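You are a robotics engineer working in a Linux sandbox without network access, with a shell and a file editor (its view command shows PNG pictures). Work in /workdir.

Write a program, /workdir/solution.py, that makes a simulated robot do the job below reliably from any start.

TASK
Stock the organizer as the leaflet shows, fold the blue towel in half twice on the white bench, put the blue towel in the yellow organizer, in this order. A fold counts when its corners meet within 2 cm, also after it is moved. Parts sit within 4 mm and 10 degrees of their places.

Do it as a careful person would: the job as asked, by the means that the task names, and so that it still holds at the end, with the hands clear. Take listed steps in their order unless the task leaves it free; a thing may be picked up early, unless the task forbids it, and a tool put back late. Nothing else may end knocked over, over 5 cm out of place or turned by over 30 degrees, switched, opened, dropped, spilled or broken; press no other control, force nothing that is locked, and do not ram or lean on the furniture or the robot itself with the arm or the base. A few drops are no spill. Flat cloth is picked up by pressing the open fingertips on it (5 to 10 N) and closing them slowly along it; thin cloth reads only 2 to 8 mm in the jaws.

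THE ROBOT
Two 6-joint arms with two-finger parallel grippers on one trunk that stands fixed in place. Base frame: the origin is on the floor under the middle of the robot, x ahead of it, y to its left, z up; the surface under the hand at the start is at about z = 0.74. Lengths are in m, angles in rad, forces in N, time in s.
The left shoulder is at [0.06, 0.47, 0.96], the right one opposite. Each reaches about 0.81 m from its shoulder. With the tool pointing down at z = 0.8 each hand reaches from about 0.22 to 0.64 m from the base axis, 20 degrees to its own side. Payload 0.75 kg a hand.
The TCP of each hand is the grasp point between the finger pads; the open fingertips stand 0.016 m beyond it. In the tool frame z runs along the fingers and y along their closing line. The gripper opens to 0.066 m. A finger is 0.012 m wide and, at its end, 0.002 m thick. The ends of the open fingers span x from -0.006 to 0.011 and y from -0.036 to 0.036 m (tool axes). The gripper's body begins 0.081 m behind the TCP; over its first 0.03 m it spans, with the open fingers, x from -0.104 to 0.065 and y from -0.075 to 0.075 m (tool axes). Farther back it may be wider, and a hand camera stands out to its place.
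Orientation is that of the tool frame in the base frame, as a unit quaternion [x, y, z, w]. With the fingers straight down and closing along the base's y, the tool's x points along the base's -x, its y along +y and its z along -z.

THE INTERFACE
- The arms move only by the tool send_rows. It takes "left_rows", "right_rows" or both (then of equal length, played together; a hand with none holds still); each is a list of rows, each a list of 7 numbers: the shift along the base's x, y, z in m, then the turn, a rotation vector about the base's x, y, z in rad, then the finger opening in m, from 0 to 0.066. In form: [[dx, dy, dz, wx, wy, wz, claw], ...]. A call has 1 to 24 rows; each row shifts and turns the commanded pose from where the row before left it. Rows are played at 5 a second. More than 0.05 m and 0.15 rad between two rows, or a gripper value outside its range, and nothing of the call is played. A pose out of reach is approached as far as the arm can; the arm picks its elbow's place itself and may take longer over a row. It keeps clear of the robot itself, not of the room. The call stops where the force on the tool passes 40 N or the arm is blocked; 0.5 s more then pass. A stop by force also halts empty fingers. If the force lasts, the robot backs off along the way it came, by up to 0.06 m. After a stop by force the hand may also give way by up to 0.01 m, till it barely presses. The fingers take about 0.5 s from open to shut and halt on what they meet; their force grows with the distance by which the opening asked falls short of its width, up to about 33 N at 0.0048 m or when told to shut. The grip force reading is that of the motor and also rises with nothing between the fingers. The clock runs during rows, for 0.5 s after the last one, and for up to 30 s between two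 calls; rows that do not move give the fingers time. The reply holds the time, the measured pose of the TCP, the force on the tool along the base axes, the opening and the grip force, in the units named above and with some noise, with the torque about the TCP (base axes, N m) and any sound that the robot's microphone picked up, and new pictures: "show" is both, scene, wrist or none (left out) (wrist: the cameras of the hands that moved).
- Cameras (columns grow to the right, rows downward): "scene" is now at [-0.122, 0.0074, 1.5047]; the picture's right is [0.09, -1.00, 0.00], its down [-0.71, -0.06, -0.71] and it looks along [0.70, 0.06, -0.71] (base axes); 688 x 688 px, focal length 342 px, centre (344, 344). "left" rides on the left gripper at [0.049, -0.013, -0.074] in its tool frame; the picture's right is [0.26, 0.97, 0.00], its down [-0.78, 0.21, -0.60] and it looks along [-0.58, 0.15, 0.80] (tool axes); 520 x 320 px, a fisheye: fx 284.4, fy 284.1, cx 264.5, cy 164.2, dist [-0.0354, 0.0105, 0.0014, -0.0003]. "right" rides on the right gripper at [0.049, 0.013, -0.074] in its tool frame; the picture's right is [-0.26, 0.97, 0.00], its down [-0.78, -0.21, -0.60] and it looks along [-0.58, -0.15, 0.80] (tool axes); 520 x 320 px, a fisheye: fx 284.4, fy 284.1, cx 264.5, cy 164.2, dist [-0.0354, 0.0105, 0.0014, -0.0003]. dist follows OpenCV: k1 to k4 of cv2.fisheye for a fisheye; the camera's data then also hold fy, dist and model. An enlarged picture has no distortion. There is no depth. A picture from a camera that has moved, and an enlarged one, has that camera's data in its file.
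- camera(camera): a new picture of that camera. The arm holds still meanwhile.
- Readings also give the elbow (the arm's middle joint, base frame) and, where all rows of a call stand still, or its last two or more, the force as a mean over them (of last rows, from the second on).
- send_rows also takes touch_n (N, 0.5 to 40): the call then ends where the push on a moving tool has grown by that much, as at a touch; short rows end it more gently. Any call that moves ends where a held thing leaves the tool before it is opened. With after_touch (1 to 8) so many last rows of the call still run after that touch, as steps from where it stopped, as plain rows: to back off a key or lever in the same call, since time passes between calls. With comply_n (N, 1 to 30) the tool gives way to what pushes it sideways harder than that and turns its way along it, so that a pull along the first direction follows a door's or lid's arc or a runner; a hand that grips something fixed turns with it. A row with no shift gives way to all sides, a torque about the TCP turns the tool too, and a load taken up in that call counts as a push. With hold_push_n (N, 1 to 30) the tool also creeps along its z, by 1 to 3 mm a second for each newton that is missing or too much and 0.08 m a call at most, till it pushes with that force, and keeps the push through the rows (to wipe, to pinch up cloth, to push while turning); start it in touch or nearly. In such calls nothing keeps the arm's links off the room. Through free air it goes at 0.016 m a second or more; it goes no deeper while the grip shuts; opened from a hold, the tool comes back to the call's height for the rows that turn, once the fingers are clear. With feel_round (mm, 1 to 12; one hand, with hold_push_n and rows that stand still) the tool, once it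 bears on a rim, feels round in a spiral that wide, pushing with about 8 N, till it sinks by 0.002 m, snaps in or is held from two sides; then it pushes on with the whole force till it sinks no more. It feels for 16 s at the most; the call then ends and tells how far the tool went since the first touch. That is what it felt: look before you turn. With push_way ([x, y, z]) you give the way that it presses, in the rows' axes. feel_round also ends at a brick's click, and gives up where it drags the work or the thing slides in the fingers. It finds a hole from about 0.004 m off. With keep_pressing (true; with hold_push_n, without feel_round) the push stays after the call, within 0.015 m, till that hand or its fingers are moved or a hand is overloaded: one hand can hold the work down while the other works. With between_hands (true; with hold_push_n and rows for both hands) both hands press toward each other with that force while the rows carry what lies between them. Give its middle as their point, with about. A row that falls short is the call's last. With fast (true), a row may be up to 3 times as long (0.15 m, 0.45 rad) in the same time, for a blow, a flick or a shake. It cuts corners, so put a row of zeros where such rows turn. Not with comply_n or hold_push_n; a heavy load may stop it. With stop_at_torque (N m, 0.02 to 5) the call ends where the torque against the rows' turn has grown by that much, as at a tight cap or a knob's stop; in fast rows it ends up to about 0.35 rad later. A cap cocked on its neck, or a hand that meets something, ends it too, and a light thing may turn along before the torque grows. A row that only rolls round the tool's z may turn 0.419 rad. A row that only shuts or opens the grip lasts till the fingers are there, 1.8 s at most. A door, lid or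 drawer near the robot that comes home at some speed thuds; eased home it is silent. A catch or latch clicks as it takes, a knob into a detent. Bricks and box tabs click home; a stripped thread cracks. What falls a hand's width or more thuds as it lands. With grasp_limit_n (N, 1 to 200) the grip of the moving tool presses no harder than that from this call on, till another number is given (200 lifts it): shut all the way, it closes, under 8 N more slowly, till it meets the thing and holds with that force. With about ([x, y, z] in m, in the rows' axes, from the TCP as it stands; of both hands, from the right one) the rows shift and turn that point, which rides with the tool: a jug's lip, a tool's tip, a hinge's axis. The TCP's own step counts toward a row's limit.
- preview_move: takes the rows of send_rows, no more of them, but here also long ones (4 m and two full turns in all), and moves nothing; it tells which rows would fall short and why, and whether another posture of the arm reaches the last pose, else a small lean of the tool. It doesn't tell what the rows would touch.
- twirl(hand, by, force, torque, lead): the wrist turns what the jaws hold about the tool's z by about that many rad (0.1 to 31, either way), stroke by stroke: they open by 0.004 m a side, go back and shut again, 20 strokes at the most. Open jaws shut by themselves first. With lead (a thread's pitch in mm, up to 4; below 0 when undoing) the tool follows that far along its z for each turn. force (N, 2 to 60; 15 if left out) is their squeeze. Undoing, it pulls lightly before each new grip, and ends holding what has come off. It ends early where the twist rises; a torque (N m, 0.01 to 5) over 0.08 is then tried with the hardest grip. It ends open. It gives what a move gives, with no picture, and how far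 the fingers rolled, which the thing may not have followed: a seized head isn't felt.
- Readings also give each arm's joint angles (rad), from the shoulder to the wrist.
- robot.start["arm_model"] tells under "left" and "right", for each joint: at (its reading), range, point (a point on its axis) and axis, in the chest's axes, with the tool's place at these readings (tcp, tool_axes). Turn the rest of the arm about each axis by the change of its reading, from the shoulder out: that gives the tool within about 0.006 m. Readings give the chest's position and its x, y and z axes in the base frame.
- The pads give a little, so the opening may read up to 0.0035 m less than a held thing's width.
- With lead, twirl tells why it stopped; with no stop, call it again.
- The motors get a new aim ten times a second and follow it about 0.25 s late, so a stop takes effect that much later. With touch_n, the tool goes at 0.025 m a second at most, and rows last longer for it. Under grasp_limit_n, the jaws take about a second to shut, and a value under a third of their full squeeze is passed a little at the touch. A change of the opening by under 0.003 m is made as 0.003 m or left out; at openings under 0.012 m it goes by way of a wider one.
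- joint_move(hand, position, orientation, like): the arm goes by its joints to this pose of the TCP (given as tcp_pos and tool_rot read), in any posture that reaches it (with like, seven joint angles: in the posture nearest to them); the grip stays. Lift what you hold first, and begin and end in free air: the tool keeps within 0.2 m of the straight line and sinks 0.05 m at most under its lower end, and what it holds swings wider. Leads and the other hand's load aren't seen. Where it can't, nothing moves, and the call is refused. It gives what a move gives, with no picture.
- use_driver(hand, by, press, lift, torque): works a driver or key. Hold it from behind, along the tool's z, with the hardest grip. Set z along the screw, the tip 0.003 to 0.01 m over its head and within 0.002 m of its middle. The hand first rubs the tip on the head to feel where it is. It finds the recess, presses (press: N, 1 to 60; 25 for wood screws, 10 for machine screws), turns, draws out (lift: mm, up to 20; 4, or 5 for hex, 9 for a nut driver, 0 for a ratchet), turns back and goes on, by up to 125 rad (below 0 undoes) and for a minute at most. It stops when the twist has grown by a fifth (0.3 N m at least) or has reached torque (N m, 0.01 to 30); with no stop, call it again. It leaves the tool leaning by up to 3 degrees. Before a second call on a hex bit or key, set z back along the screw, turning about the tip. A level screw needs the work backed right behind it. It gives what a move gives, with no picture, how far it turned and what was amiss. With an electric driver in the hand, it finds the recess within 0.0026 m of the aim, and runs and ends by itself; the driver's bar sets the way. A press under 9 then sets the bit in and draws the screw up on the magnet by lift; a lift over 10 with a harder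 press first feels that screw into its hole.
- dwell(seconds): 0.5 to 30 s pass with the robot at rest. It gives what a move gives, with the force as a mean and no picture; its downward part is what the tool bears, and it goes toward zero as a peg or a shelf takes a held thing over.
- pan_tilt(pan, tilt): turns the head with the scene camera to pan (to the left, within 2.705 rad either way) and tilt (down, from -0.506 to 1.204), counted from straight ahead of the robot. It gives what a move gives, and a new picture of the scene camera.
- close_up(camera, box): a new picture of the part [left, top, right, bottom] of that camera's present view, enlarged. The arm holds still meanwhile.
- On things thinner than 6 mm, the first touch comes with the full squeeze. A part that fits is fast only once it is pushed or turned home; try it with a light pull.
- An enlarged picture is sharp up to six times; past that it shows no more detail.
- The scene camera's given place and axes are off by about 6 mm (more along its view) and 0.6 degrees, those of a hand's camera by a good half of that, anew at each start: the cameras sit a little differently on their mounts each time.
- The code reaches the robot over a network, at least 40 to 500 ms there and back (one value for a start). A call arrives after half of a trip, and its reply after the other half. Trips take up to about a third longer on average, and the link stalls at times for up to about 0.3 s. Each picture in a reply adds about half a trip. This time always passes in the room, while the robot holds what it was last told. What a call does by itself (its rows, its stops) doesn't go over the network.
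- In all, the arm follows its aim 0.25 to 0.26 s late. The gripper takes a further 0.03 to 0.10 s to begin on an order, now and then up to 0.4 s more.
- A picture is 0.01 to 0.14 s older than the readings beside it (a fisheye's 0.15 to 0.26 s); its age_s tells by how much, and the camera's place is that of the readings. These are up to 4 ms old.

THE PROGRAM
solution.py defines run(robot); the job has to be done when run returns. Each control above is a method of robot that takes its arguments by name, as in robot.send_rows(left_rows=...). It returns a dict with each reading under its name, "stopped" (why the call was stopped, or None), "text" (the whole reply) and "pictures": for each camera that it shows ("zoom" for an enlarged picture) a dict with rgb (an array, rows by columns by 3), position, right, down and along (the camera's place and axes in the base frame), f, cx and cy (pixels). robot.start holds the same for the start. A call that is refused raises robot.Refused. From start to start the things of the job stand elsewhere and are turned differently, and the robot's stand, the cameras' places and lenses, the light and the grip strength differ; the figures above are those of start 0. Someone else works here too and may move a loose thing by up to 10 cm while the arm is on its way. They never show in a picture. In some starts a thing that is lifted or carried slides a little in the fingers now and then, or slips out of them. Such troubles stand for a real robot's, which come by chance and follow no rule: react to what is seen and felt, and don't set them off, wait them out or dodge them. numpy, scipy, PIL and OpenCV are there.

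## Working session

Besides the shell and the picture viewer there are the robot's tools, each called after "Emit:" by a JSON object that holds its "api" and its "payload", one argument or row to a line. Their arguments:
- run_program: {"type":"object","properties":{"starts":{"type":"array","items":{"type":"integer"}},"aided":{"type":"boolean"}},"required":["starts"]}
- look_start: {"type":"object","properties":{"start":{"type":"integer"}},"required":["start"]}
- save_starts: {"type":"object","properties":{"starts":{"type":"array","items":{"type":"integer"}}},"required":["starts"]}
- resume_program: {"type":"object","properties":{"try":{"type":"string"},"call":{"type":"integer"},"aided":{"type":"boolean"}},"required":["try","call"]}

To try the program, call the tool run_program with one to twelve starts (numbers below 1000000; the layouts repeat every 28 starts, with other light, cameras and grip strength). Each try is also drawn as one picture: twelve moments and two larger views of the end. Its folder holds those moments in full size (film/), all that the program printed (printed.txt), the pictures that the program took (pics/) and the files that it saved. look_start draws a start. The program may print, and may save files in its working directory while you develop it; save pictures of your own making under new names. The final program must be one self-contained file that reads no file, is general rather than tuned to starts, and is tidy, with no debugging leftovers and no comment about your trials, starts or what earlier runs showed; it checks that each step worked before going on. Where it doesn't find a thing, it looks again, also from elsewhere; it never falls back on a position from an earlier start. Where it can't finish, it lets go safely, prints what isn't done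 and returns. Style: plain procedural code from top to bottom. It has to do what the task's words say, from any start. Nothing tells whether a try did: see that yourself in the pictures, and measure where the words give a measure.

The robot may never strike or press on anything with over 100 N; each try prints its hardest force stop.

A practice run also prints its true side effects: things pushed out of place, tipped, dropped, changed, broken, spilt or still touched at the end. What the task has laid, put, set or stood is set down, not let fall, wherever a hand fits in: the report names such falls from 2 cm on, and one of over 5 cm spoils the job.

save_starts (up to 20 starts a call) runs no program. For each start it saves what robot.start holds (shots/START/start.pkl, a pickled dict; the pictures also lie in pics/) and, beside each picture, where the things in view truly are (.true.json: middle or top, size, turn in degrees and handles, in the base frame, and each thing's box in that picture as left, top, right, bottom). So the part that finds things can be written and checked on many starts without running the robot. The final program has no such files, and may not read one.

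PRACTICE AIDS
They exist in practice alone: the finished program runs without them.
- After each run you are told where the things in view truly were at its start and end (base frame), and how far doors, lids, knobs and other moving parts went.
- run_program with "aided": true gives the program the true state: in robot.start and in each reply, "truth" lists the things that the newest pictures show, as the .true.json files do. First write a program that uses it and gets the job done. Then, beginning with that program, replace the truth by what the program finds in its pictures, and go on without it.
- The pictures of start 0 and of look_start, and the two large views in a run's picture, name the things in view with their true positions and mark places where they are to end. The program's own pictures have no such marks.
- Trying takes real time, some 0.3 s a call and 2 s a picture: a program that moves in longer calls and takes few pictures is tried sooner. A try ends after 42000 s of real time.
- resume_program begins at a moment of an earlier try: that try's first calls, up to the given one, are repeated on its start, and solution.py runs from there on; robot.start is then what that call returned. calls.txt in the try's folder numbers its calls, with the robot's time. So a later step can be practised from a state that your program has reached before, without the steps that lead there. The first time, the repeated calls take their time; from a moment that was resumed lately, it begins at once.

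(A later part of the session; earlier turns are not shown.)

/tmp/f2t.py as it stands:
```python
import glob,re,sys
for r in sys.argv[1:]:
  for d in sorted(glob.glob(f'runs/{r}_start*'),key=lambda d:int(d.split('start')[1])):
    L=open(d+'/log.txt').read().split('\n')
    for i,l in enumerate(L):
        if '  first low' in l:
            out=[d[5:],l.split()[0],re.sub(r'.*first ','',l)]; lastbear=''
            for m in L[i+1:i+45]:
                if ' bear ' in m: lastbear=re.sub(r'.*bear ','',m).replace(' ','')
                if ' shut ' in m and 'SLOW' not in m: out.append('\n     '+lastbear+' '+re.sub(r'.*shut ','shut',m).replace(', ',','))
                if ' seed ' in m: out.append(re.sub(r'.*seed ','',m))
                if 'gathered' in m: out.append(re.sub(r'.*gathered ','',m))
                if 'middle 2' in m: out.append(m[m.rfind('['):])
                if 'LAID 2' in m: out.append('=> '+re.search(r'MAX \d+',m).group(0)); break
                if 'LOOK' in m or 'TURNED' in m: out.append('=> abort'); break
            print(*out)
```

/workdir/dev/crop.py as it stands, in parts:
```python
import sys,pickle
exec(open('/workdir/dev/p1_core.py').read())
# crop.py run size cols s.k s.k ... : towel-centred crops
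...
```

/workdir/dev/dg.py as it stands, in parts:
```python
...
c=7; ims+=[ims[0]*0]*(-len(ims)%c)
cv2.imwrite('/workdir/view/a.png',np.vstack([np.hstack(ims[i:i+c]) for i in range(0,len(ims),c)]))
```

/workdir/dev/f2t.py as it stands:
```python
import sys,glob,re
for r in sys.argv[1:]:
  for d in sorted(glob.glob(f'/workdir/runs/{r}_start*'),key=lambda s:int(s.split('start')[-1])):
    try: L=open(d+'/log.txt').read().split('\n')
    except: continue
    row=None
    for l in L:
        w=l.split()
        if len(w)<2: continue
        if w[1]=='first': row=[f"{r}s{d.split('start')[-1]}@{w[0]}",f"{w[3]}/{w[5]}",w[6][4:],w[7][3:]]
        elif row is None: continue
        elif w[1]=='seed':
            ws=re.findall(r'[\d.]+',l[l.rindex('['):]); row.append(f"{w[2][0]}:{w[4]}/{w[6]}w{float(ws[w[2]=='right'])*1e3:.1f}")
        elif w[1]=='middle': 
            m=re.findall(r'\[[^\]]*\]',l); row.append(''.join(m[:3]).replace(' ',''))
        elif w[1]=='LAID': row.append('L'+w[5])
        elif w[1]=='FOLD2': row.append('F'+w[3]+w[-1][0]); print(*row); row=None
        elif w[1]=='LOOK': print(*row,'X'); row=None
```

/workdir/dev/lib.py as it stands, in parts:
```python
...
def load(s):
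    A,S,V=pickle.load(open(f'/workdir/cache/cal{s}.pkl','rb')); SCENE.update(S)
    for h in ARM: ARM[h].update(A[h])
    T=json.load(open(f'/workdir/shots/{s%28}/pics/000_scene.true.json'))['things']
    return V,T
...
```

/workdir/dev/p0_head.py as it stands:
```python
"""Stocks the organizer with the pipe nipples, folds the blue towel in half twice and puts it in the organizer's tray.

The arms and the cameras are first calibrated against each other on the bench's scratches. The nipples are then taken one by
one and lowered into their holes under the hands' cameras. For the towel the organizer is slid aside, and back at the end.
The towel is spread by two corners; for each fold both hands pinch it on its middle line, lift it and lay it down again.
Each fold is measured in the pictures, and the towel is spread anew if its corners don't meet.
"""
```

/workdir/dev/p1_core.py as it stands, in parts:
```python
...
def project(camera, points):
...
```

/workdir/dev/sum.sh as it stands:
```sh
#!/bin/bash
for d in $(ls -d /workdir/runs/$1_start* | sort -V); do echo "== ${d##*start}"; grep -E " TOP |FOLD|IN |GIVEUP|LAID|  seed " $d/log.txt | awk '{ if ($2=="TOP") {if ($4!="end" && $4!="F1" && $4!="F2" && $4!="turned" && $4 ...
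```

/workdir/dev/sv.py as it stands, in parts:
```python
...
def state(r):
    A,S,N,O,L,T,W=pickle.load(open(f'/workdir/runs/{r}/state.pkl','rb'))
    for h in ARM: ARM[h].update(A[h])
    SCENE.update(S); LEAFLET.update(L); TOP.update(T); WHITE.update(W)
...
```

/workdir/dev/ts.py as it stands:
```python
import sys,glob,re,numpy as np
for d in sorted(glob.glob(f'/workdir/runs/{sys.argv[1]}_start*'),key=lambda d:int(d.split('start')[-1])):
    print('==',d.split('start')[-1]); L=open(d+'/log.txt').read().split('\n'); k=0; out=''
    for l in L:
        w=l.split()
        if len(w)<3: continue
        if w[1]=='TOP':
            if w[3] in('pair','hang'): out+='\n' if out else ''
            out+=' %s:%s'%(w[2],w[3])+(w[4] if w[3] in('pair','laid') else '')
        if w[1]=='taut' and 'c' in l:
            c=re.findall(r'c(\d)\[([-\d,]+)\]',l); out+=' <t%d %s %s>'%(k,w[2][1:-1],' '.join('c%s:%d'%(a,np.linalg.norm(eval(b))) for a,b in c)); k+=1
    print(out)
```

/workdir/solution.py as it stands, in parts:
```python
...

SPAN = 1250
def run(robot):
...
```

```bash
cd /workdir; bash dev/sum.sh 125; python3 dev/ts.py 125; python3 dev/f2t.py 125
```

```text
== 5
0:drag0.00@26 1:pair0.45@54 3:next@179 4:laid@214 6:next@284 7:laid@315 8:pair0.60@325 10:next@438 11:laid@470 12:pair0.61@488 13:laid@536 14:next@566 15:laid@596 18:next@669 19:laid@698 21:next@762 22:laid@790 23:next@799 24:laid@834 25:pull0.00@857 26:pair0.72@861 27:laid@930 28:next@939 29:laid@968 31:next@1026 32:laid@1057 33:pair0.55@1068 34:laid@1117 36:next@1173 37:laid@1200 38:hang0.85@1210 [GIVEUP time limit ] 
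== 6
0:drag0.00@27 1:pair0.30@64 2:laid@115 3:next@152 4:laid@182 5:pull0.00@206 6:fold@210 L1-/[11] [F1 True] seed0.0496] seed0.0042] L2-/11 [F2 12 True] 10:staged@363 [IN True True 9] 12:hang0.00@399 14:hang0.03@441 16:next@534 17:laid@568 18:pull0.00@593 19:fold@597 L1-/[8] [F1 True] seed0.0498] seed0.004] L2-/151 [F2 154 False] 23:hang0.00@722 25:next@796 26:laid@831 27:next@847 28:pull0.00@870 29:pair0.79@874 30:laid@924 31:pull0.00@948 32:pair0.77@952 33:laid@1004 34:pull0.00@1029 35:fold@1033 36:fold@1087 L1-/[17] [F1 False] 38:pair0.67@1138 39:laid@1203 40:pull0.00@1227 41:fold@1231 [GIVEUP time limit ] 
== 10
0:drag0.00@24 1:pair0.57@62 2:laid@109 3:next@119 4:laid@152 5:fold@167 L1-/[7] [F1 True] seed0.0497] seed0.0043] L2-/8 [F2 9 True] 9:staged@289 [IN True False 11] 11:hang0.00@316 13:next@377 15:next@468 16:laid@500 17:pair0.72@515 18:laid@560 19:next@576 20:laid@610 21:fold@620 L1-/[36] [F1 False] 23:pair0.82@659 24:laid@700 25:pair0.89@709 26:laid@753 27:fold@764 L1-/[7] [F1 True] seed0.0497] seed0.0031] L2-/9 [F2 9 False] 31:hang0.00@872 33:next@939 34:laid@968 35:fold@979 L1-/[11] [F1 True] seed0.0497] seed0.0497] 38:pair0.61@1083 39:laid@1128 40:fold@1140 L1-/[14] [F1 True] seed0.0497] seed0.0031] [GIVEUP time limit ] 
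== 14
0:drag0.00@36 1:pair0.45@68 2:laid@114 3:next@143 5:next@234 7:next@322 8:laid@349 9:fold@365 L1-/[11] [F1 True] seed0.0493] seed0.0493] 12:pair0.22@461 13:laid@501 14:pair0.96@513 15:laid@560 16:fold@572 L1-/[12] [F1 True] seed0.0504] seed0.0504] 19:hang0.05@685 21:next@759 22:laid@792 23:fold@807 L1-/[12] [F1 True] seed0.0504] seed0.0063] L2-/8 [F2 9 True] 27:staged@928 [IN True True 9] 29:hang0.00@954 31:hang0.00@1003 34:next@1110 35:laid@1143 36:pair0.94@1155 37:laid@1194 38:next@1206 [GIVEUP time limit ] 
== 16
0:drag0.00@24 1:pair0.41@56 3:next@176 5:next@262 6:laid@296 7:next@306 8:laid@335 11:hang0.00@435 13:next@503 15:next@600 16:laid@634 17:pair0.75@649 18:laid@695 19:next@706 20:laid@742 21:fold@757 L1-/[5] [F1 True] seed0.0504] seed0.0046] L2-/12 [F2 10 True] 25:staged@880 [IN True True 9] 27:hang0.00@907 30:next@1009 31:laid@1043 32:next@1054 33:laid@1084 34:pair0.65@1101 35:laid@1147 36:pair0.93@1158 37:laid@1205 38:fold@1215 L1-/[10] [F1 True] [GIVEUP time limit ] 
== 18
0:drag0.00@48 1:pair0.34@85 2:laid@131 3:next@140 4:laid@172 5:fold@182 L1-/[9] [F1 True] seed0.0502] seed0.0502] 8:pair0.55@274 9:laid@320 10:fold@332 L1-/[4] [F1 True] seed0.0496] seed0.005] L2-/10 [F2 9 True] 14:staged@450 [IN True True 13] 16:hang0.00@481 23:next@738 24:laid@765 25:hang0.10@784 27:next@857 28:laid@892 30:next@970 31:laid@1006 32:next@1016 33:laid@1045 35:next@1117 36:laid@1154 37:fold@1164 L1-/[22] [F1 False] 39:pair0.37@1200 40:laid@1260 [GIVEUP time limit ] 
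== 19
0:drag0.00@38 1:pair0.46@74 2:laid@131 3:fold@142 L1-/[9] [F1 True] seed0.0499] seed0.0023] seed0.0039] L2-/151 [F2 151 False] 7:hang0.00@274 10:next@413 11:laid@446 13:next@512 14:laid@546 18:hang0.15@684 20:next@760 21:laid@793 22:next@805 24:next@896 25:laid@929 26:next@941 27:laid@968 29:next@1039 31:next@1136 32:laid@1167 33:fold@1180 L1-/[15] [F1 True] [GIVEUP time limit ] 
== 20
0:drag0.00@25 1:pair0.21@58 3:next@172 4:laid@205 5:next@216 8:next@365 9:laid@398 11:hang0.04@455 16:next@626 17:laid@659 18:fold@669 L1-/[9] [F1 True] seed0.0506] seed0.003] L2-/47 [F2 45 False] 22:hang0.00@782 24:next@858 25:laid@889 27:next@956 28:laid@987 29:pull0.13@1006 30:pair0.30@1010 31:laid@1056 32:fold@1068 L1-/[8] [F1 True] seed0.0498] seed0.0498] 35:hang0.00@1167 [GIVEUP time limit ] 
== 22
0:drag0.00@29 1:pair0.48@63 2:laid@124 3:next@136 4:laid@204 5:pair0.85@220 6:laid@269 7:next@282 8:laid@321 9:pair0.75@336 10:laid@390 11:next@404 13:next@527 15:next@638 16:laid@678 17:fold@694 L1-/[18] [F1 True] seed0.0498] seed0.0037] L2-/70 [F2 78 False] 21:hang0.00@822 23:next@899 24:laid@942 26:next@1020 27:laid@1064 29:next@1142 30:laid@1181 31:pair0.84@1198 32:laid@1254 [GIVEUP time limit ] 
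== 23
0:drag0.09@38 1:drag0.11@73 2:drag0.00@111 3:pair0.32@140 4:laid@187 5:pair0.27@198 6:laid@242 7:next@253 8:laid@286 9:fold@297 L1-/[15] [F1 False] 11:hang0.36@335 13:next@397 14:laid@438 16:next@498 17:laid@531 18:fold@543 L1-/[44] [F1 False] 20:pair0.72@581 21:laid@636 22:fold@648 L1-/[9] [F1 True] seed0.0502] seed0.0068] L2-/12 [F2 12 True] 26:staged@769 [IN True True 13] 28:hang0.00@797 34:next@1034 35:laid@1068 36:next@1077 37:laid@1116 40:next@1196 41:laid@1226 42:next@1235 [GIVEUP time limit ] 
== 25
0:drag0.00@26 1:pair0.32@59 2:laid@124 3:fold@138 L1-/[8] [F1 True] seed0.0505] seed0.0048] 7:next@311 8:laid@341 11:next@455 12:laid@490 14:next@565 15:laid@600 16:pull0.20@622 17:fold@628 L1-/[21] [F1 True] seed0.0503] seed0.0029] L2-/29 [F2 29 True] 21:staged@771 [IN True False 30] 23:hang0.00@802 25:hang0.00@837 27:next@909 28:laid@943 29:hang0.09@972 33:next@1099 34:laid@1134 35:next@1145 36:laid@1178 38:next@1252 [GIVEUP time limit ] 
== 27
0:drag0.00@36 1:pair0.30@63 2:laid@110 4:next@175 5:laid@226 6:fold@237 L1-/[17] [F1 True] seed0.05] seed0.0032] L2-/10 [F2 13 True] 10:staged@359 [IN True True 9] 12:hang0.00@386 14:hang0.00@418 16:hang0.00@478 18:next@546 19:laid@577 20:fold@587 L1-/[13] [F1 True] seed0.0497] seed0.0028] seed0.0028] 23:pair0.59@700 24:laid@745 28:hang0.01@824 30:next@892 31:laid@920 32:pair0.56@931 33:laid@1000 34:fold@1017 L1-/[11] [F1 False] 36:pair0.89@1054 37:laid@1113 39:next@1174 41:next@1223 42:laid@1252 [GIVEUP time limit ] 
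== 5
 0:drag
 1:pair0.45 <t0 315 c2:304 c2:56> 2:end <t1 388 c0:7 c2:56> 3:next <t2 258 c3:19 c2:39> 4:laid177 5:end <t3 385 c3:18 c1:16> 6:next <t4 261 c0:14 c1:15> 7:laid290
 8:pair0.60 <t5 312 c3:343 c2:46> 9:end <t6 372 c0:51 c2:41> 10:next <t7 294 c1:1 c2:43> 11:laid284
 12:pair0.61 <t8 316 c3:303 c3:33> 13:laid197 <t9 386 c3:365 c3:31> 14:next <t10 307 c1:38 c3:33> 15:laid195 16:end 17:end <t11 329 c1:46 c2:76> 18:next <t12 310 c0:6 c3:104> 19:laid273 20:end <t13 382 c0:6 c2:33> 21:next <t14 224 c3:22 c2:34> 22:laid256 23:next <t15 239 c1:13 c2:34> 24:laid333 25:pull
 26:pair0.72 <t16 290 c0:16 c3:20> 27:laid299 28:next <t17 241 c2:29 c3:20> 29:laid217 30:end <t18 363 c2:27 c0:12> 31:next <t19 212 c1:20 c0:13> 32:laid289
 33:pair0.55 <t20 270 c2:11 c3:69> 34:laid197 35:end <t21 383 c2:11 c0:37> 36:next <t22 231 c1:19 c0:37> 37:laid288
 38:hang 39:end
== 6
 0:drag
 1:pair0.30 <t0 313 c0:42 c2:15> 2:laid238 <t1 385 c0:27 c2:17> 3:next <t2 268 c3:14 c2:16> 4:laid292 5:pull 6:fold 7:F1 8:turned 9:F2 10:staged 11:T
 12:hang 13:end
 14:hang 15:end <t3 380 c1:18 c3:8> 16:next <t4 286 c2:7 c3:8> 17:laid292 18:pull 19:fold 20:F1 21:turned 22:F2
 23:hang 24:end <t5 388 c0:29 c2:15> 25:next <t6 247 c3:4 c2:15> 26:laid237 27:next 28:pull
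 29:pair0.79 <t7 251 c0:40 c1:8> 30:laid297 31:pull
 32:pair0.77 <t8 267 c3:6 c2:25> 33:laid292 34:pull 35:fold 36:fold 37:F1
 38:pair0.67 <t9 260 c0:27 c1:1> 39:laid295 40:pull 41:fold
== 10
 0:drag
 1:pair0.57 <t0 309 c1:4 c2:4> 2:laid334 3:next <t1 260 c3:15 c2:4> 4:laid293 5:fold 6:F1 7:turned 8:F2 9:staged 10:T
 11:hang 12:end <t2 386 c3:6 c1:25> 13:next <t3 308 c1:332 c1:26> 14:end <t4 384 c3:22 c1:26> 15:next <t5 311 c2:5 c1:24> 16:laid337
 17:pair0.72 <t6 310 c3:3 c0:3> 18:laid335 19:next <t7 271 c1:19 c0:3> 20:laid296 21:fold 22:F1
 23:pair0.82 <t8 231 c2:35 c3:28> 24:laid281
 25:pair0.89 <t9 281 c1:18 c0:4> 26:laid291 27:fold 28:F1 29:turned 30:F2
 31:hang 32:end <t10 386 c3:30 c1:3> 33:next <t11 274 c0:6 c1:4> 34:laid295 35:fold 36:F1 37:turned
 38:pair0.61 <t12 235 c3:26 c2:24> 39:laid291 40:fold 41:F1 42:turned 43:end
== 14
 0:drag
 1:pair0.45 <t0 317 c3:104 c1:29> 2:laid257 <t1 380 c3:92 c1:28> 3:next <t2 256 c0:6 c1:25> 4:end <t3 386 c3:4 c1:27> 5:next <t4 315 c0:2 c0:312> 6:end <t5 385 c0:3 c2:18> 7:next <t6 280 c3:17 c2:19> 8:laid296 9:fold 10:F1 11:turned
 12:pair0.22 <t7 237 c0:32 c1:34> 13:laid288
 14:pair0.96 <t8 290 c3:20 c2:7> 15:laid294 16:fold 17:F1 18:turned
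 19:hang 20:end <t9 386 c0:27 c2:5> 21:next <t10 279 c3:7 c2:6> 22:laid294 23:fold 24:F1 25:turned 26:F2 27:staged 28:T
 29:hang 30:end
 31:hang 32:end <t11 321 c1:119 c2:21> 33:end <t12 378 c0:5 c2:18> 34:next <t13 298 c1:4 c2:17> 35:laid302
 36:pair0.94 <t14 294 c0:4 c3:27> 37:laid280 38:next <t15 319 c2:35 c2:343> 39:end
== 16
 0:drag
 1:pair0.41 <t0 310 c0:311 c0:38> 2:end <t1 383 c2:20 c0:37> 3:next <t2 315 c0:303 c0:43> 4:end <t3 380 c2:14 c0:42> 5:next <t4 283 c3:0 c0:36> 6:laid261 7:next <t5 221 c1:74 c0:30> 8:laid216 9:end <t6 273 c1:84 c0:22> 10:end <t7 284 c1:72 c0:15>
 11:hang 12:end <t8 383 c1:46 c3:24> 13:next <t9 307 c3:307 c3:24> 14:end <t10 380 c1:53 c3:24> 15:next <t11 288 c0:10 c3:19> 16:laid336
 17:pair0.75 <t12 311 c1:1 c2:5> 18:laid333 19:next <t13 282 c3:13 c2:9> 20:laid296 21:fold 22:F1 23:turned 24:F2 25:staged 26:T
 27:hang 28:end <t14 289 c3:114 c1:17> 29:end <t15 364 c3:110 c1:18> 30:next <t16 294 c2:7 c1:20> 31:laid237 32:next <t17 296 c0:69 c1:22> 33:laid293
 34:pair0.65 <t18 257 c3:16 c2:27> 35:laid305
 36:pair0.93 <t19 279 c0:16 c1:5> 37:laid296 38:fold 39:F1
== 18
 0:drag
 1:pair0.34 <t0 321 c3:117 c1:3> 2:laid246 3:next <t1 292 c0:3 c1:6> 4:laid293 5:fold 6:F1 7:turned
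 8:pair0.55 <t2 248 c3:23 c2:41> 9:laid303 10:fold 11:F1 12:turned 13:F2 14:staged 15:T
 16:hang 17:end <t3 317 c3:136 c2:26> 18:end <t4 311 c3:140 c1:15> 19:end <t5 288 c0:115 c1:27> 20:end <t6 298 c0:119 c1:18> 21:end <t7 314 c3:147 c1:18> 22:end <t8 334 c0:142 c1:27> 23:next <t9 266 c2:23 c1:29> 24:laid190
 25:hang 26:end <t10 379 c3:6 c1:17> 27:next <t11 314 c2:6 c1:16> 28:laid115 29:end <t12 383 c2:6 c0:82> 30:next <t13 311 c3:6 c0:53> 31:laid282 32:next <t14 307 c2:9 c0:71> 33:laid207 34:end <t15 382 c2:8 c0:5> 35:next <t16 261 c1:23 c0:7> 36:laid291 37:fold 38:F1
 39:pair0.37 <t17 256 c2:26 c3:1> 40:laid294
== 19
 0:drag
 1:pair0.46 <t0 274 c3:9 c2:10> 2:laid293 3:fold 4:F1 5:turned 6:F2
 7:hang 8:end <t1 381 c3:389 c2:91> 9:end <t2 330 c1:3 c2:85> 10:next <t3 309 c0:6 c2:88> 11:laid265 12:end <t4 354 c0:7 c2:11> 13:next <t5 308 c1:4 c2:10> 14:laid188 15:end 16:end <t6 332 c1:5 c2:3> 17:end <t7 299 c1:5 c2:20>
 18:hang 19:end <t8 383 c2:3 c0:57> 20:next <t9 286 c1:16 c0:44> 21:laid290 22:next <t10 315 c0:306 c0:48> 23:end <t11 384 c2:27 c0:48> 24:next <t12 300 c1:15 c0:43> 25:laid293 26:next <t13 314 c2:5 c0:40> 27:laid231 28:end <t14 387 c2:7 c0:19> 29:next <t15 316 c0:315 c0:18> 30:end <t16 372 c3:99 c0:18> 31:next <t17 277 c1:17 c0:18> 32:laid294 33:fold 34:F1 35:turned
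== 20
 0:drag
 1:pair0.21 <t0 316 c0:350 c0:59> 2:end <t1 377 c2:25 c0:62> 3:next <t2 225 c1:20 c0:62> 4:laid228 5:next <t3 309 c3:47 c3:318> 6:end <t4 269 c3:48 c0:44> 7:end <t5 385 c2:19 c0:43> 8:next <t6 276 c3:49 c0:41> 9:laid301 10:end <t7 286 c3:69 c0:39>
 11:hang 12:end 13:end <t8 191 c0:112 c2:25> 14:end <t9 323 c0:40 c2:24> 15:end <t10 382 c0:40 c2:51> 16:next <t11 232 c3:24 c2:54> 17:laid297 18:fold 19:F1 20:turned 21:F2
 22:hang 23:end <t12 352 c1:31 c3:120> 24:next <t13 318 c2:4 c3:122> 25:laid207 26:end <t14 382 c2:6 c0:11> 27:next <t15 269 c1:21 c0:11> 28:laid293 29:pull
 30:pair0.30 <t16 277 c2:11 c3:41> 31:laid302 32:fold 33:F1 34:turned
 35:hang 36:end <t17 287 c2:1 c3:80> 37:end
== 22
 0:drag
 1:pair0.48 <t0 309 c2:17 c1:27> 2:laid334 3:next <t1 226 c0:25 c1:29> 4:laid256
 5:pair0.85 <t2 243 c3:19 c2:29> 6:laid259 7:next <t3 308 c1:24 c2:29> 8:laid337
 9:pair0.75 <t4 315 c0:4 c3:14> 10:laid336 11:next <t5 301 c2:5 c3:15> 12:end <t6 385 c1:2 c3:16> 13:next <t7 311 c3:312 c3:17> 14:end <t8 386 c1:3 c3:17> 15:next <t9 279 c2:12 c3:17> 16:laid294 17:fold 18:F1 19:turned 20:F2
 21:hang 22:end <t10 365 c0:35 c2:28> 23:next <t11 257 c3:2 c2:34> 24:laid191 25:end <t12 387 c3:4 c1:38> 26:next <t13 313 c0:4 c1:44> 27:laid213 28:end <t14 388 c0:4 c2:18> 29:next <t15 266 c3:2 c2:19> 30:laid251
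 31:pair0.84 <t16 275 c0:8 c1:3> 32:laid297
== 23
 0:drag 1:drag 2:drag
 3:pair0.32 <t0 287 c0:32 c3:3> 4:laid295
 5:pair0.27 <t1 311 c1:3 c2:2> 6:laid328 7:next <t2 273 c3:20 c2:3> 8:laid295 9:fold 10:F1
 11:hang 12:end <t3 355 c0:33 c2:20> 13:next <t4 269 c3:18 c2:25> 14:laid145 15:end <t5 382 c3:19 c1:19> 16:next <t6 266 c0:5 c1:20> 17:laid295 18:fold 19:F1
 20:pair0.72 <t7 253 c3:20 c2:33> 21:laid293 22:fold 23:F1 24:turned 25:F2 26:staged 27:T
 28:hang 29:end <t8 269 c0:141 c1:6> 30:end <t9 378 c0:152 c0:409> 31:end 32:end <t10 284 c0:141 c2:16> 33:end <t11 386 c0:8 c2:17> 34:next <t12 297 c1:1 c2:17> 35:laid263 36:next <t13 315 c3:59 c2:17> 37:laid217 38:end 39:end <t14 379 c3:58 c1:24> 40:next <t15 295 c2:4 c1:20> 41:laid335 42:next
== 25
 0:drag
 1:pair0.32 <t0 258 c3:26 c2:13> 2:laid293 3:fold 4:F1 5:turned 6:end <t1 337 c0:123 c3:27> 7:next <t2 299 c0:8 c3:27> 8:laid280 9:end <t3 327 c0:9 c3:34> 10:end <t4 342 c1:15 c3:33> 11:next <t5 309 c0:31 c3:34> 12:laid313 13:end <t6 384 c0:26 c2:15> 14:next <t7 245 c3:19 c2:17> 15:laid292 16:pull 17:fold 18:F1 19:turned 20:F2 21:staged 22:T
 23:hang 24:end
 25:hang 26:end <t8 385 c1:27 c3:34> 27:next <t9 211 c2:4 c3:40> 28:laid223
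 29:hang 30:end 31:end <t10 323 c2:65 c0:116> 32:end <t11 383 c2:4 c0:119> 33:next <t12 323 c3:23 c0:111> 34:laid242 35:next <t13 308 c2:9 c0:102> 36:laid141 37:end <t14 378 c2:12 c0:16> 38:next
== 27
 0:drag
 1:pair0.30 <t0 251 c3:1 c0:70> 2:laid216 3:end <t1 382 c3:4 c1:18> 4:next <t2 274 c0:21 c1:18> 5:laid297 6:fold 7:F1 8:turned 9:F2 10:staged 11:T
 12:hang 13:end
 14:hang 15:end
 16:hang 17:end <t3 385 c0:8 c2:10> 18:next <t4 263 c3:31 c2:12> 19:laid295 20:fold 21:F1 22:turned
 23:pair0.59 <t5 233 c0:35 c1:25> 24:laid181 25:end <t6 273 c0:34 c1:33> 26:end 27:end
 28:hang 29:end <t7 371 c0:67 c2:32> 30:next <t8 230 c3:27 c2:31> 31:laid173
 32:pair0.56 <t9 274 c0:24 c1:1> 33:laid295 34:fold 35:F1
 36:pair0.89 <t10 255 c0:9 c2:33> 37:laid173 38:end <t11 330 c0:7 c1:134> 39:next 40:end <t12 337 c3:23 c1:125> 41:next <t13 308 c0:7 c1:133> 42:laid288
125s6@290 291/291 [7,8,3] [7,-2,4] l:243/236w6.3 r:250/246w4.2 [-2,-20,5][2,18,3][0.26,0.6] L11 F12T
125s6@669 291/291 [-3,3,7] [-3,2,1] l:242/232w6.1 r:253/242w4.0 [-4,-17,6][8,17,3][0.26,0.6] L151 F154F
125s10@229 289/293 [2,2,0] [6,2,2] l:241/240w3.8 r:248/248w4.3 [-2,-16,3][1,21,3][0.26,0.6] L8 F9T
125s10@831 290/292 [4,4,0] [6,0,3] l:246/245w3.6 r:251/251w3.1 [-2,-16,3][0,21,3][0.26,0.6] L9 F9F
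125s10@1040 290/294 [0,7,8] [4,3,9] l:244/241w2.6 l:247/244w2.6 X
125s14@429 290/290 [7,4,9] [7,-3,1] l:272/231w2.4 l:281/234w2.8 X
125s14@635 292/291 [10,3,2] [9,1,2] l:276/241w2.8 l:282/237w2.8 X
125s14@868 290/288 [7,6,2] [5,4,8] l:244/231w3.5 r:250/245w6.3 [-4,-16,3][4,19,3][0.26,0.6] L8 F9T
125s16@820 292/290 [5,0,2] [3,-1,2] l:246/236w4.2 r:251/244w4.6 [-2,-17,4][5,21,3][0.26,0.6] L12 F10T
125s18@244 292/289 [0,2,3] [-3,-1,7] l:245/234w2.5 l:248/237w2.8 X
125s18@395 293/291 [4,1,0] [2,0,2] l:247/243w4.0 r:253/248w5.0 [-3,-19,4][5,21,3][0.26,0.6] L10 F9T
125s19@209 294/293 [8,5,1] [7,-3,1] l:278/245w2.9 r:285/252w2.3 r:282/251w3.9 [-3,-16,4][-1,15,3][0.26,0.6] L151 F151F
125s20@735 289/288 [5,3,1] [4,0,8] l:241/230w3.5 r:250/238w3.0 [2,-20,3][-4,16,3][0.26,0.6] L47 F45F
125s20@1131 289/289 [-4,2,3] [-4,6,0] l:238/236w2.6 l:252/240w2.2 X
125s22@772 285/292 [5,2,0] [12,3,-12] l:204/239w3.6 r:216/249w3.7 [-3,-19,2][1,19,3][0.26,0.6] L70 F78F
125s23@708 291/293 [-8,-5,4] [-6,-4,-1] l:242/248w3.4 r:250/253w6.8 [-4,-19,2][3,21,3][0.26,0.6] L12 F12T
125s25@209 289/289 [5,6,1] [5,-3,0] l:269/247w2.9 r:280/255w4.8 [-4,-20,4][4,19,3][0.26,0.6] X
125s25@702 288/273 [21,-2,2] [6,1,0] l:247/227w3.7 r:251/231w2.9 [-3,-17,5][0,19,4][0.26,0.6] L29 F29T
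125s27@298 291/285 [-2,4,2] [-8,-11,11] l:244/238w5.9 r:252/245w3.2 [-4,-18,4][3,20,4][0.26,0.6] L10 F13T
125s27@651 292/289 [10,7,1] [7,1,3] l:243/232w6.6 r:244/234w2.8 r:247/235w2.8 X
```

```bash
cd /workdir; ls -l --time-style=full-iso runs/125_start5/film.png runs/125_start27/film.png runs/125_start22/film.png; grep -n "def begin" -A16 dev/x_*.py; cp solution.py dev/sol_125.py; sed -i 's/^SPAN = 1250/SPAN = 1/' solution.py; grep -n "^SPAN" solution.py
```

```text
-rw-r--r-- 1 agent agent 1117472 1970-01-01 00:00:00.000000000 +0000 runs/125_start22/film.png
-rw-r--r-- 1 agent agent 1126796 1970-01-01 00:00:00.000000000 +0000 runs/125_start27/film.png
-rw-r--r-- 1 agent agent 1116814 1970-01-01 00:00:00.000000000 +0000 runs/125_start5/film.png
dev/x_dev.py:51:def begin(robot):
dev/x_dev.py-52-    V = cached_calibrate(robot)
dev/x_dev.py-53-    for h in ARM: ARM[h]['camera'] = mounted(hand_view(robot, h), tcp(h))
dev/x_dev.py-54-    WHITE.update(scene=white_of(SCENE['bench']), left=white_of(V['left']), right=white_of(V['right']))
dev/x_dev.py-55-    find_bench([read_view(c, 'scene') for c in SCENE['bench']])
dev/x_dev.py-56-    H = cv2.dilate(ARM['right']['fingers'].astype(np.uint8), np.ones((5, 5)))
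dev/x_dev.py-57-    return [read_view(c, 'right', H) for c in V['right']]
dev/x_dev.py-58-def keep_views(views,tag='s'):
dev/x_dev.py-59-    pickle.dump(dict(views=[{k:v for k,v in w.items() if k not in('colour','classes')}|{'seen':w['colour'][...,3]>0.5} for w in views],nipples=[dict(n) for n in NIPPLES],org=ORGANIZER['pose'],white=dict(WHITE),top=dict(TOP),truth=TRUTH.get('all')),open(tag+'%03d.pkl'%KEPT[0],'wb'))
dev/x_dev.py-60-def experiment(robot): pass
dev/x_dev.py-61-LIMIT=[1e9]
dev/x_dev.py-62-_follow=follow
dev/x_dev.py-63-def follow(robot,paths,grip=None,**o):
dev/x_dev.py-64-    if TRUTH.get('time',0)>LIMIT[0]: LIMIT[0]=1e9; raise GiveUp('time limit')
dev/x_dev.py-65-    return _follow(robot,paths,grip,**o)
dev/x_dev.py-66-
dev/x_dev.py-67-def move_through(robot, hand, poses, step=0.035, **options):
3097:SPAN = 1
```

Emit:
{"api": "run_program", "payload": {
  "starts": [5],
  "aided": true
}}

```text
start 5: the program ran to its end; ended at 16 s after 9 calls; force stops 0; side effects: none; picture: runs/126_start5/film.png
truly, at the start (base frame, m): yellow organizer middle [0.485, 0.12, 0.755], turned -87.0 degrees; brass pipe nipple middle [0.593, -0.073, 0.759], turned 70.0 degrees; brass pipe nipple middle [0.359, -0.244, 0.765], turned 86.0 degrees; brass pipe nipple middle [0.37, -0.148, 0.772], turned -150.0 degrees; brass pipe nipple middle [0.32, -0.045, 0.778], turned 89.0 degrees; brass pipe nipple middle [0.415, -0.241, 0.784], turned -114.0 degrees; brass pipe nipple middle [0.539, -0.17, 0.791], turned -79.0 degrees; black pipe nipple middle [0.427, -0.128, 0.759], turned 21.0 degrees; black pipe nipple middle [0.339, -0.385, 0.765], turned 126.0 degrees; black pipe nipple middle [0.516, -0.239, 0.772], turned 152.0 degrees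; black pipe nipple middle [0.311, -0.286, 0.778], turned 128.0 degrees; black pipe nipple middle [0.385, -0.325, 0.784], turned -179.0 degrees; black pipe nipple middle [0.324, -0.094, 0.791], turned 130.0 degrees; blue towel middle [0.5, 0.449, 0.759], its own corners [[0.463, 0.455, 0.741], [0.405, 0.389, 0.772], [0.457, 0.411, 0.767], [0.614, 0.537, 0.741]], 29% lying open; white bench top [0.595, 0.215, 0.74], turned -90.0 degrees; yellow organizer top [0.54, 0.123, 0.744], turned -87.0 degrees
truly, at the end (base frame, m): brass pipe nipple middle [0.359, -0.244, 0.765], turned 86.0 degrees; brass pipe nipple middle [0.37, -0.148, 0.772], turned -150.0 degrees; brass pipe nipple middle [0.415, -0.241, 0.784], turned -114.0 degrees; brass pipe nipple middle [0.539, -0.17, 0.791], turned -79.0 degrees; black pipe nipple middle [0.339, -0.385, 0.765], turned 126.0 degrees; black pipe nipple middle [0.516, -0.239, 0.772], turned 152.0 degrees; black pipe nipple middle [0.311, -0.286, 0.778], turned 128.0 degrees; black pipe nipple middle [0.385, -0.325, 0.784], turned -179.0 degrees; blue towel middle [0.5, 0.449, 0.759], its own corners [[0.463, 0.455, 0.741], [0.405, 0.389, 0.772], [0.457, 0.411, 0.767], [0.614, 0.537, 0.741]], 29% lying open; hose cap middle [0.275, -0.75, 0.748], turned -90.0 degrees; hose cap middle [0.31, -0.68, 0.748], turned -90.0 degrees; hose cap middle [0.355, -0.74, 0.748], turned -90.0 degrees; hose cap middle [0.4, -0.675, 0.748], turned -90.0 degrees; hose cap middle [0.44, -0.75, 0.748], turned -90.0 degrees
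```

```bash
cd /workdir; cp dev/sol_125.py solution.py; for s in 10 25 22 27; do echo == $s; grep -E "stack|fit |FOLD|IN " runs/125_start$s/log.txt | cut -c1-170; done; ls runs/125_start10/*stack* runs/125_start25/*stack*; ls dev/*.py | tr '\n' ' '
```

```text
== 10
202    fit 0.1665 0.297 ([294, 166, 292, 167], [7, 1, 4, 3], [6], [284, 1])
202    stack 0 [0.003 0.003]
202    stack 3 [0.002 0.002]
202 FOLD1 1-2[-2,3,1] 0-3[-4,6,2] True
223    fit 0.297 0.1665 ([164, 300, 162, 294], [4, 5, 2, 5], [2], [235, 0])
272    fit 0.1485 0.1665 ([168, 155, 163, 155], [2, 2, 1, 4], [1], [290, 12])
272    stack 3 [0.005 0.008]
272 FOLD2 MAX 9 1-0[-6,-5,5] 2-0[-7,-4,3] 3-0[0,-4,1] 1-2[1,-1,2] 1-3[-6,-1,4] 2-3[-7,0,2] True
316    stack 2 [inf inf]
316 IN True False MAX 11
659    fit 0.1665 0.297 ([316, 177, 298, 168], [22, 10, 5, 2], [2], [281, 1])
659 FOLD1 3-0[-31,17,0] 1-2[-2,-19,1] False
805    fit 0.1665 0.297 ([293, 165, 299, 163], [4, 1, 2, 1], [1], [282, 12])
805    stack 0 [0.006 0.007]
805    stack 3 [0.002 0.002]
805 FOLD1 3-0[-4,5,0] 2-1[-1,6,3] True
826    fit 0.297 0.1665 ([165, 300, 161, 298], [6, 3, 1, 3], [2], [239, -6])
872    fit 0.1485 0.1665 ([173, 160, 155, 155], [9, 3, 0, 4], [2], [284, 14])
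872 FOLD2 MAX 9 1-0[4,-5,0] 3-0[9,-1,4] 3-1[5,4,4] 0-2[-8,2,1] 1-2[-4,-3,1] 3-2[1,1,5] False
1014    fit 0.1665 0.297 ([296, 170, 293, 169], [5, 2, 1, 7], [2], [287, 10])
1014    stack 0 [0.002 0.002]
1014    stack 3 [0.002 0.002]
1014 FOLD1 3-0[-4,4,9] 2-1[-5,-1,8] True
1035    fit 0.297 0.1665 ([164, 295, 162, 298], [1, 1, 2, 3], [2], [236, 3])
1179    fit 0.1665 0.297 ([300, 174, 298, 170], [12, 3, 2, 1], [3], [287, 4])
1179    stack 0 [0.011 0.01 ]
1179    stack 3 [0.002 0.002]
1179 FOLD1 2-1[9,-8,0] 0-3[-2,8,2] True
1199    fit 0.297 0.1665 ([162, 300, 164, 301], [8, 4, 1, 11], [1], [238, 4])
== 25
181    fit 0.1665 0.297 ([297, 171, 299, 163], [4, 3, 1, 3], [1], [321, -5])
181    stack 0 [0.007 0.008]
181    stack 3 [0.002 0.002]
181 FOLD1 1-2[-5,6,1] 0-3[2,5,1] True
203    fit 0.297 0.1665 ([164, 298, 165, 301], [6, 0, 8, 4], [3], [267, -6])
674    fit 0.1665 0.297 ([294, 170, 299, 173], [2, 1, 3, 2], [2], [330, -8])
674    stack 0 [0.005 0.007]
674    stack 3 [0.002 0.002]
674 FOLD1 3-0[2,-6,0] 1-2[1,21,2] True
696    fit 0.297 0.1665 ([166, 300, 165, 297], [7, 3, 6, 4], [2], [275, -11])
751    fit 0.1485 0.1665 ([167, 151, 158, 163], [2, 9, 4, 4], [3], [322, 4])
751    stack 3 [0.002 0.01 ]
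751 FOLD2 MAX 29 1-0[10,-19,5] 2-0[-10,2,3] 3-0[-6,0,2] 1-2[20,-21,2] 1-3[16,-19,3] 2-3[-4,2,1] True
802    stack 2 [0.008 0.03 ]
802 IN True False MAX 30
== 22
741    fit 0.1665 0.297 ([299, 161, 297, 172], [2, 0, 2, 9], [2], [290, 8])
741    stack 0 [0.005 0.008]
741    stack 3 [0.002 0.002]
741 FOLD1 3-0[-3,7,0] 1-2[0,-13,12] True
766    fit 0.297 0.1665 ([163, 294, 166, 300], [1, 2, 9, 2], [2], [239, 1])
822    fit 0.1485 0.1665 ([171, 162, 158, 162], [7, 6, 6, 7], [2], [297, 42])
822    stack 3 [0.009 0.021]
822 FOLD2 MAX 78 2-1[-51,34,0] 0-2[-21,-3,1] 3-2[-18,-5,0] 0-3[-3,2,1] False
== 27
272    fit 0.1665 0.297 ([295, 167, 297, 164], [2, 1, 0, 5], [1], [287, 10])
272    stack 0 [0.002 0.002]
272    stack 3 [0.002 0.002]
272 FOLD1 3-0[10,-8,11] 2-1[-4,-2,2] True
293    fit 0.297 0.1665 ([165, 296, 164, 296], [1, 1, 6, 1], [1], [239, -2])
342    fit 0.1485 0.1665 ([169, 158, 164, 156], [6, 13, 3, 2], [2], [289, 9])
342    stack 3 [0.002 0.002]
342 FOLD2 MAX 13 1-0[-5,-3,4] 2-0[-8,0,6] 2-1[-3,3,2] 0-3[-3,0,1] 1-3[-8,-3,5] 2-3[-11,0,7] True
386    stack 2 [0.002 0.002]
386 IN True True MAX 9
625    fit 0.1665 0.297 ([302, 171, 299, 172], [5, 1, 3, 3], [2], [289, 5])
625    stack 0 [0.008 0.012]
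625    stack 3 [0.002 0.002]
625 FOLD1 1-2[-7,11,1] 0-3[-1,7,2] True
646    fit 0.297 0.1665 ([163, 305, 164, 301], [6, 8, 2, 5], [2], [238, 6])
1054    fit 0.1665 0.297 ([296, 143, 285, 170], [3, 9, 7, 9], [8], [300, -11])
1054 FOLD1 3-0[-3,-4,3] 2-1[-3,-9,7] False
runs/125_start10/w004_stack.pkl
runs/125_start10/w005_stack.pkl
runs/125_start10/w008_stack.pkl
runs/125_start10/w013_stack.pkl
runs/125_start10/w026_stack.pkl
runs/125_start10/w027_stack.pkl
runs/125_start10/w034_stack.pkl
runs/125_start10/w035_stack.pkl
runs/125_start10/w039_stack.pkl
runs/125_start10/w040_stack.pkl
runs/125_start25/w003_stack.pkl
runs/125_start25/w004_stack.pkl
runs/125_start25/w015_stack.pkl
runs/125_start25/w016_stack.pkl
runs/125_start25/w019_stack.pkl
runs/125_start25/w024_stack.pkl
dev/an1.py dev/an2.py dev/an3.py dev/an4.py dev/an5.py dev/an6.py dev/an7.py dev/an8.py dev/base.py dev/c1.py dev/c2.py dev/c3.py dev/c4.py dev/c5.py dev/cal0.py dev/cal1.py dev/chain.py dev/chain2.py dev/chain3.py dev/cloth.py dev/copt.py dev/cr.py dev/crop.py dev/cz.py dev/dg.py dev/e1.py dev/e10.py dev/e11.py dev/e12.py dev/e13.py dev/e14.py dev/e15.py dev/e16.py dev/e17.py dev/e18.py dev/e19.py dev/e2.py dev/e20.py dev/e21.py dev/e22.py dev/e23.py dev/e24.py dev/e25.py dev/e27.py dev/e28.py dev/e29.py dev/e3.py dev/e30.py dev/e31.py dev/e32.py dev/e33.py dev/e34.py dev/e35.py dev/e36.py dev/e37.py dev/e38.py dev/e39.py dev/e4.py dev/e40.py dev/e41.py dev/e42.py dev/e43.py dev/e44.py dev/e45.py dev/e46.py dev/e47.py dev/e48.py dev/e49.py dev/e5.py dev/e50.py dev/e51.py dev/e52.py dev/e6.py dev/e60.py dev/e7.py dev/e70.py dev/e8.py dev/e9.py dev/en.py dev/f1v.py dev/f2t.py dev/f2u.py dev/f2v.py dev/fac.py dev/g2.py dev/gr.py dev/jit.py dev/js.py dev/js2.py dev/kin0.py dev/kv.py dev/ld.py dev/le.py dev/lib.py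 dev/mm.py dev/mock.py dev/mont.py dev/motion.py dev/mv.py dev/n_ver.py dev/nc.py dev/old_p2_114.py dev/old_p3_114.py dev/old_p5_026.py dev/old_p5_054.py dev/old_p5_073.py dev/old_p5_080.py dev/old_p5_081.py dev/old_p5_082.py dev/old_p5_085.py dev/old_p5_098.py dev/old_p5_107.py dev/old_p5_114.py dev/old_p5_117.py dev/old_p5_118.py dev/old_p5_119.py dev/old_p5_122.py dev/old_p5_123.py dev/old_p5_124.py dev/old_p6_045.py dev/old_p6_048.py dev/old_p6_052.py dev/old_p6_053.py dev/old_p6_054.py dev/old_p6_073.py dev/old_p6_080.py dev/old_p6_081.py dev/old_p6_082.py dev/old_p6_085.py dev/old_p6_098.py dev/old_p6_107.py dev/old_p6_114.py dev/old_p6_117.py dev/old_p6_118.py dev/old_p6_119.py dev/old_p6_122.py dev/old_p6_123.py dev/old_p6_124.py dev/p0_head.py dev/p1_core.py dev/p2_see.py dev/p3_stock.py dev/p4_slide.py dev/p5_towel.py dev/p6_fold.py dev/p7_main.py dev/pg.py dev/pm.py dev/pr.py dev/r1.py dev/r2.py dev/s1.py dev/s2.py dev/sc.py dev/seq.py dev/sheet0.py dev/show.py dev/sol_125.py dev/sp.py dev/strip.py dev/sub.py dev/sv.py dev/t1.py dev/t12.py dev/t14.py dev/t18.py dev/t22.py dev/t24.py dev/t25.py dev/t26.py dev/t27.py dev/t28.py dev/t_push.py dev/tk.py dev/tl.py dev/tops.py dev/ts.py dev/tv.py dev/tx1.py dev/tx2.py dev/tx3.py dev/v1.py dev/v10.py dev/v11.py dev/v2.py dev/v3.py dev/v30.py dev/v31.py dev/v32.py dev/v33.py dev/v34.py dev/v35.py dev/v36.py dev/v37.py dev/v38.py dev/v39.py dev/v4.py dev/v5.py dev/v6.py dev/v7.py dev/v8.py dev/v9.py dev/wv.py dev/x_dev.py dev/x_gath.py dev/x_par.py dev/x_resume.py dev/x_towel.py dev/y_grips.py dev/y_hem.py dev/y_nip2.py dev/y_scoop.py 
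```

```bash
cd /workdir; cat dev/sv.py | head -40; cat > /tmp/v.py <<'E'
import pickle,cv2,numpy as np
fs=['125_start10/top10.pkl','125_start10/w013_stack.pkl','125_start10/top30.pkl','125_start25/w015_stack.pkl','125_start25/w019_stack.pkl','125_start25/w024_stack.pkl']
exec(open('/workdir/dev/p0_head.py').read()); exec(open('/workdir/dev/p1_core.py').read())
ims=[]
for f in fs:
    D=pickle.load(open('/workdir/runs/'+f,'rb')); c=D['cam']; im=c['rgb'][...,::-1].copy(); print(im.shape)
    for k,p in enumerate(D['tc']):
        u=project(c,p[None])[0].astype(int); cv2.circle(im,tuple(map(int,u)),2,(0,0,255),1); cv2.putText(im,str(k),(int(u[0])+4,int(u[1])),0,0.5,(0,0,255),1)
    ims.append(cv2.resize(im,(560,560)))
cv2.imwrite('/workdir/view/a.png',np.vstack([np.hstack(ims[:3]),np.hstack(ims[3:])]))
E
python3 /tmp/v.py
```

```text
exec(open('/workdir/dev/kv.py').read().split("if __name__")[0])
for f in ('p4_slide','p5_towel'): exec(open(f'/workdir/dev/{f}.py').read())
log=print; mm=lambda v,d=0:np.round(np.array(v)*1e3).astype(int).ravel().tolist()
def state(r):
    A,S,N,O,L,T,W=pickle.load(open(f'/workdir/runs/{r}/state.pkl','rb'))
    for h in ARM: ARM[h].update(A[h])
    SCENE.update(S); LEAFLET.update(L); TOP.update(T); WHITE.update(W)
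def sload(fn):
    state(fn.split('/')[0]); K=pickle.load(open('/workdir/runs/'+fn,'rb')); WHITE.update(K['white']); ORGANIZER['pose']=K['org']; TOP.update(K['top'])
    for n,m in zip(NIPPLES,K['nipples']): n.update(m)
    K['V']=[read_view(v,'scene' if v['rgb'].shape[1]!=520 else ('right' if v['pos'][1]<0 else 'left'),~v['seen']) for v in K['views']]
    K['T']=[[t for t in K['truth'] if t['name'].startswith(n['kind']) and abs(t['size'][2]-n['length'])<0.003] for n in NIPPLES]
    return K
def show(K,size=640,more=()):
    ims=[]
    for v in K['V']:
        k=size/max(v['rgb'].shape[:2]); im=cv2.resize(v['rgb'],None,fx=k,fy=k,interpolation=cv2.INTER_AREA)
        for n in NIPPLES:
            if n['state']!='lost': draw_nipple(im,v,n,n['middle'],n['axis'],(255,0,0),k)
        for n,T in zip(NIPPLES,K['T']):
            if T and (n['state']=='lost' or norm(np.array(T[0]['centre'])-n['middle'])>0.015):
                u=(project(v,np.array(T[0]['centre']))*k).astype(int); cv2.circle(im,tuple(map(int,u)),14,(0,200,0),1)
        ims.append(im)
    return ims
(688, 688, 3)
(688, 688, 3)
(688, 688, 3)
(688, 688, 3)
(688, 688, 3)
(688, 688, 3)
```

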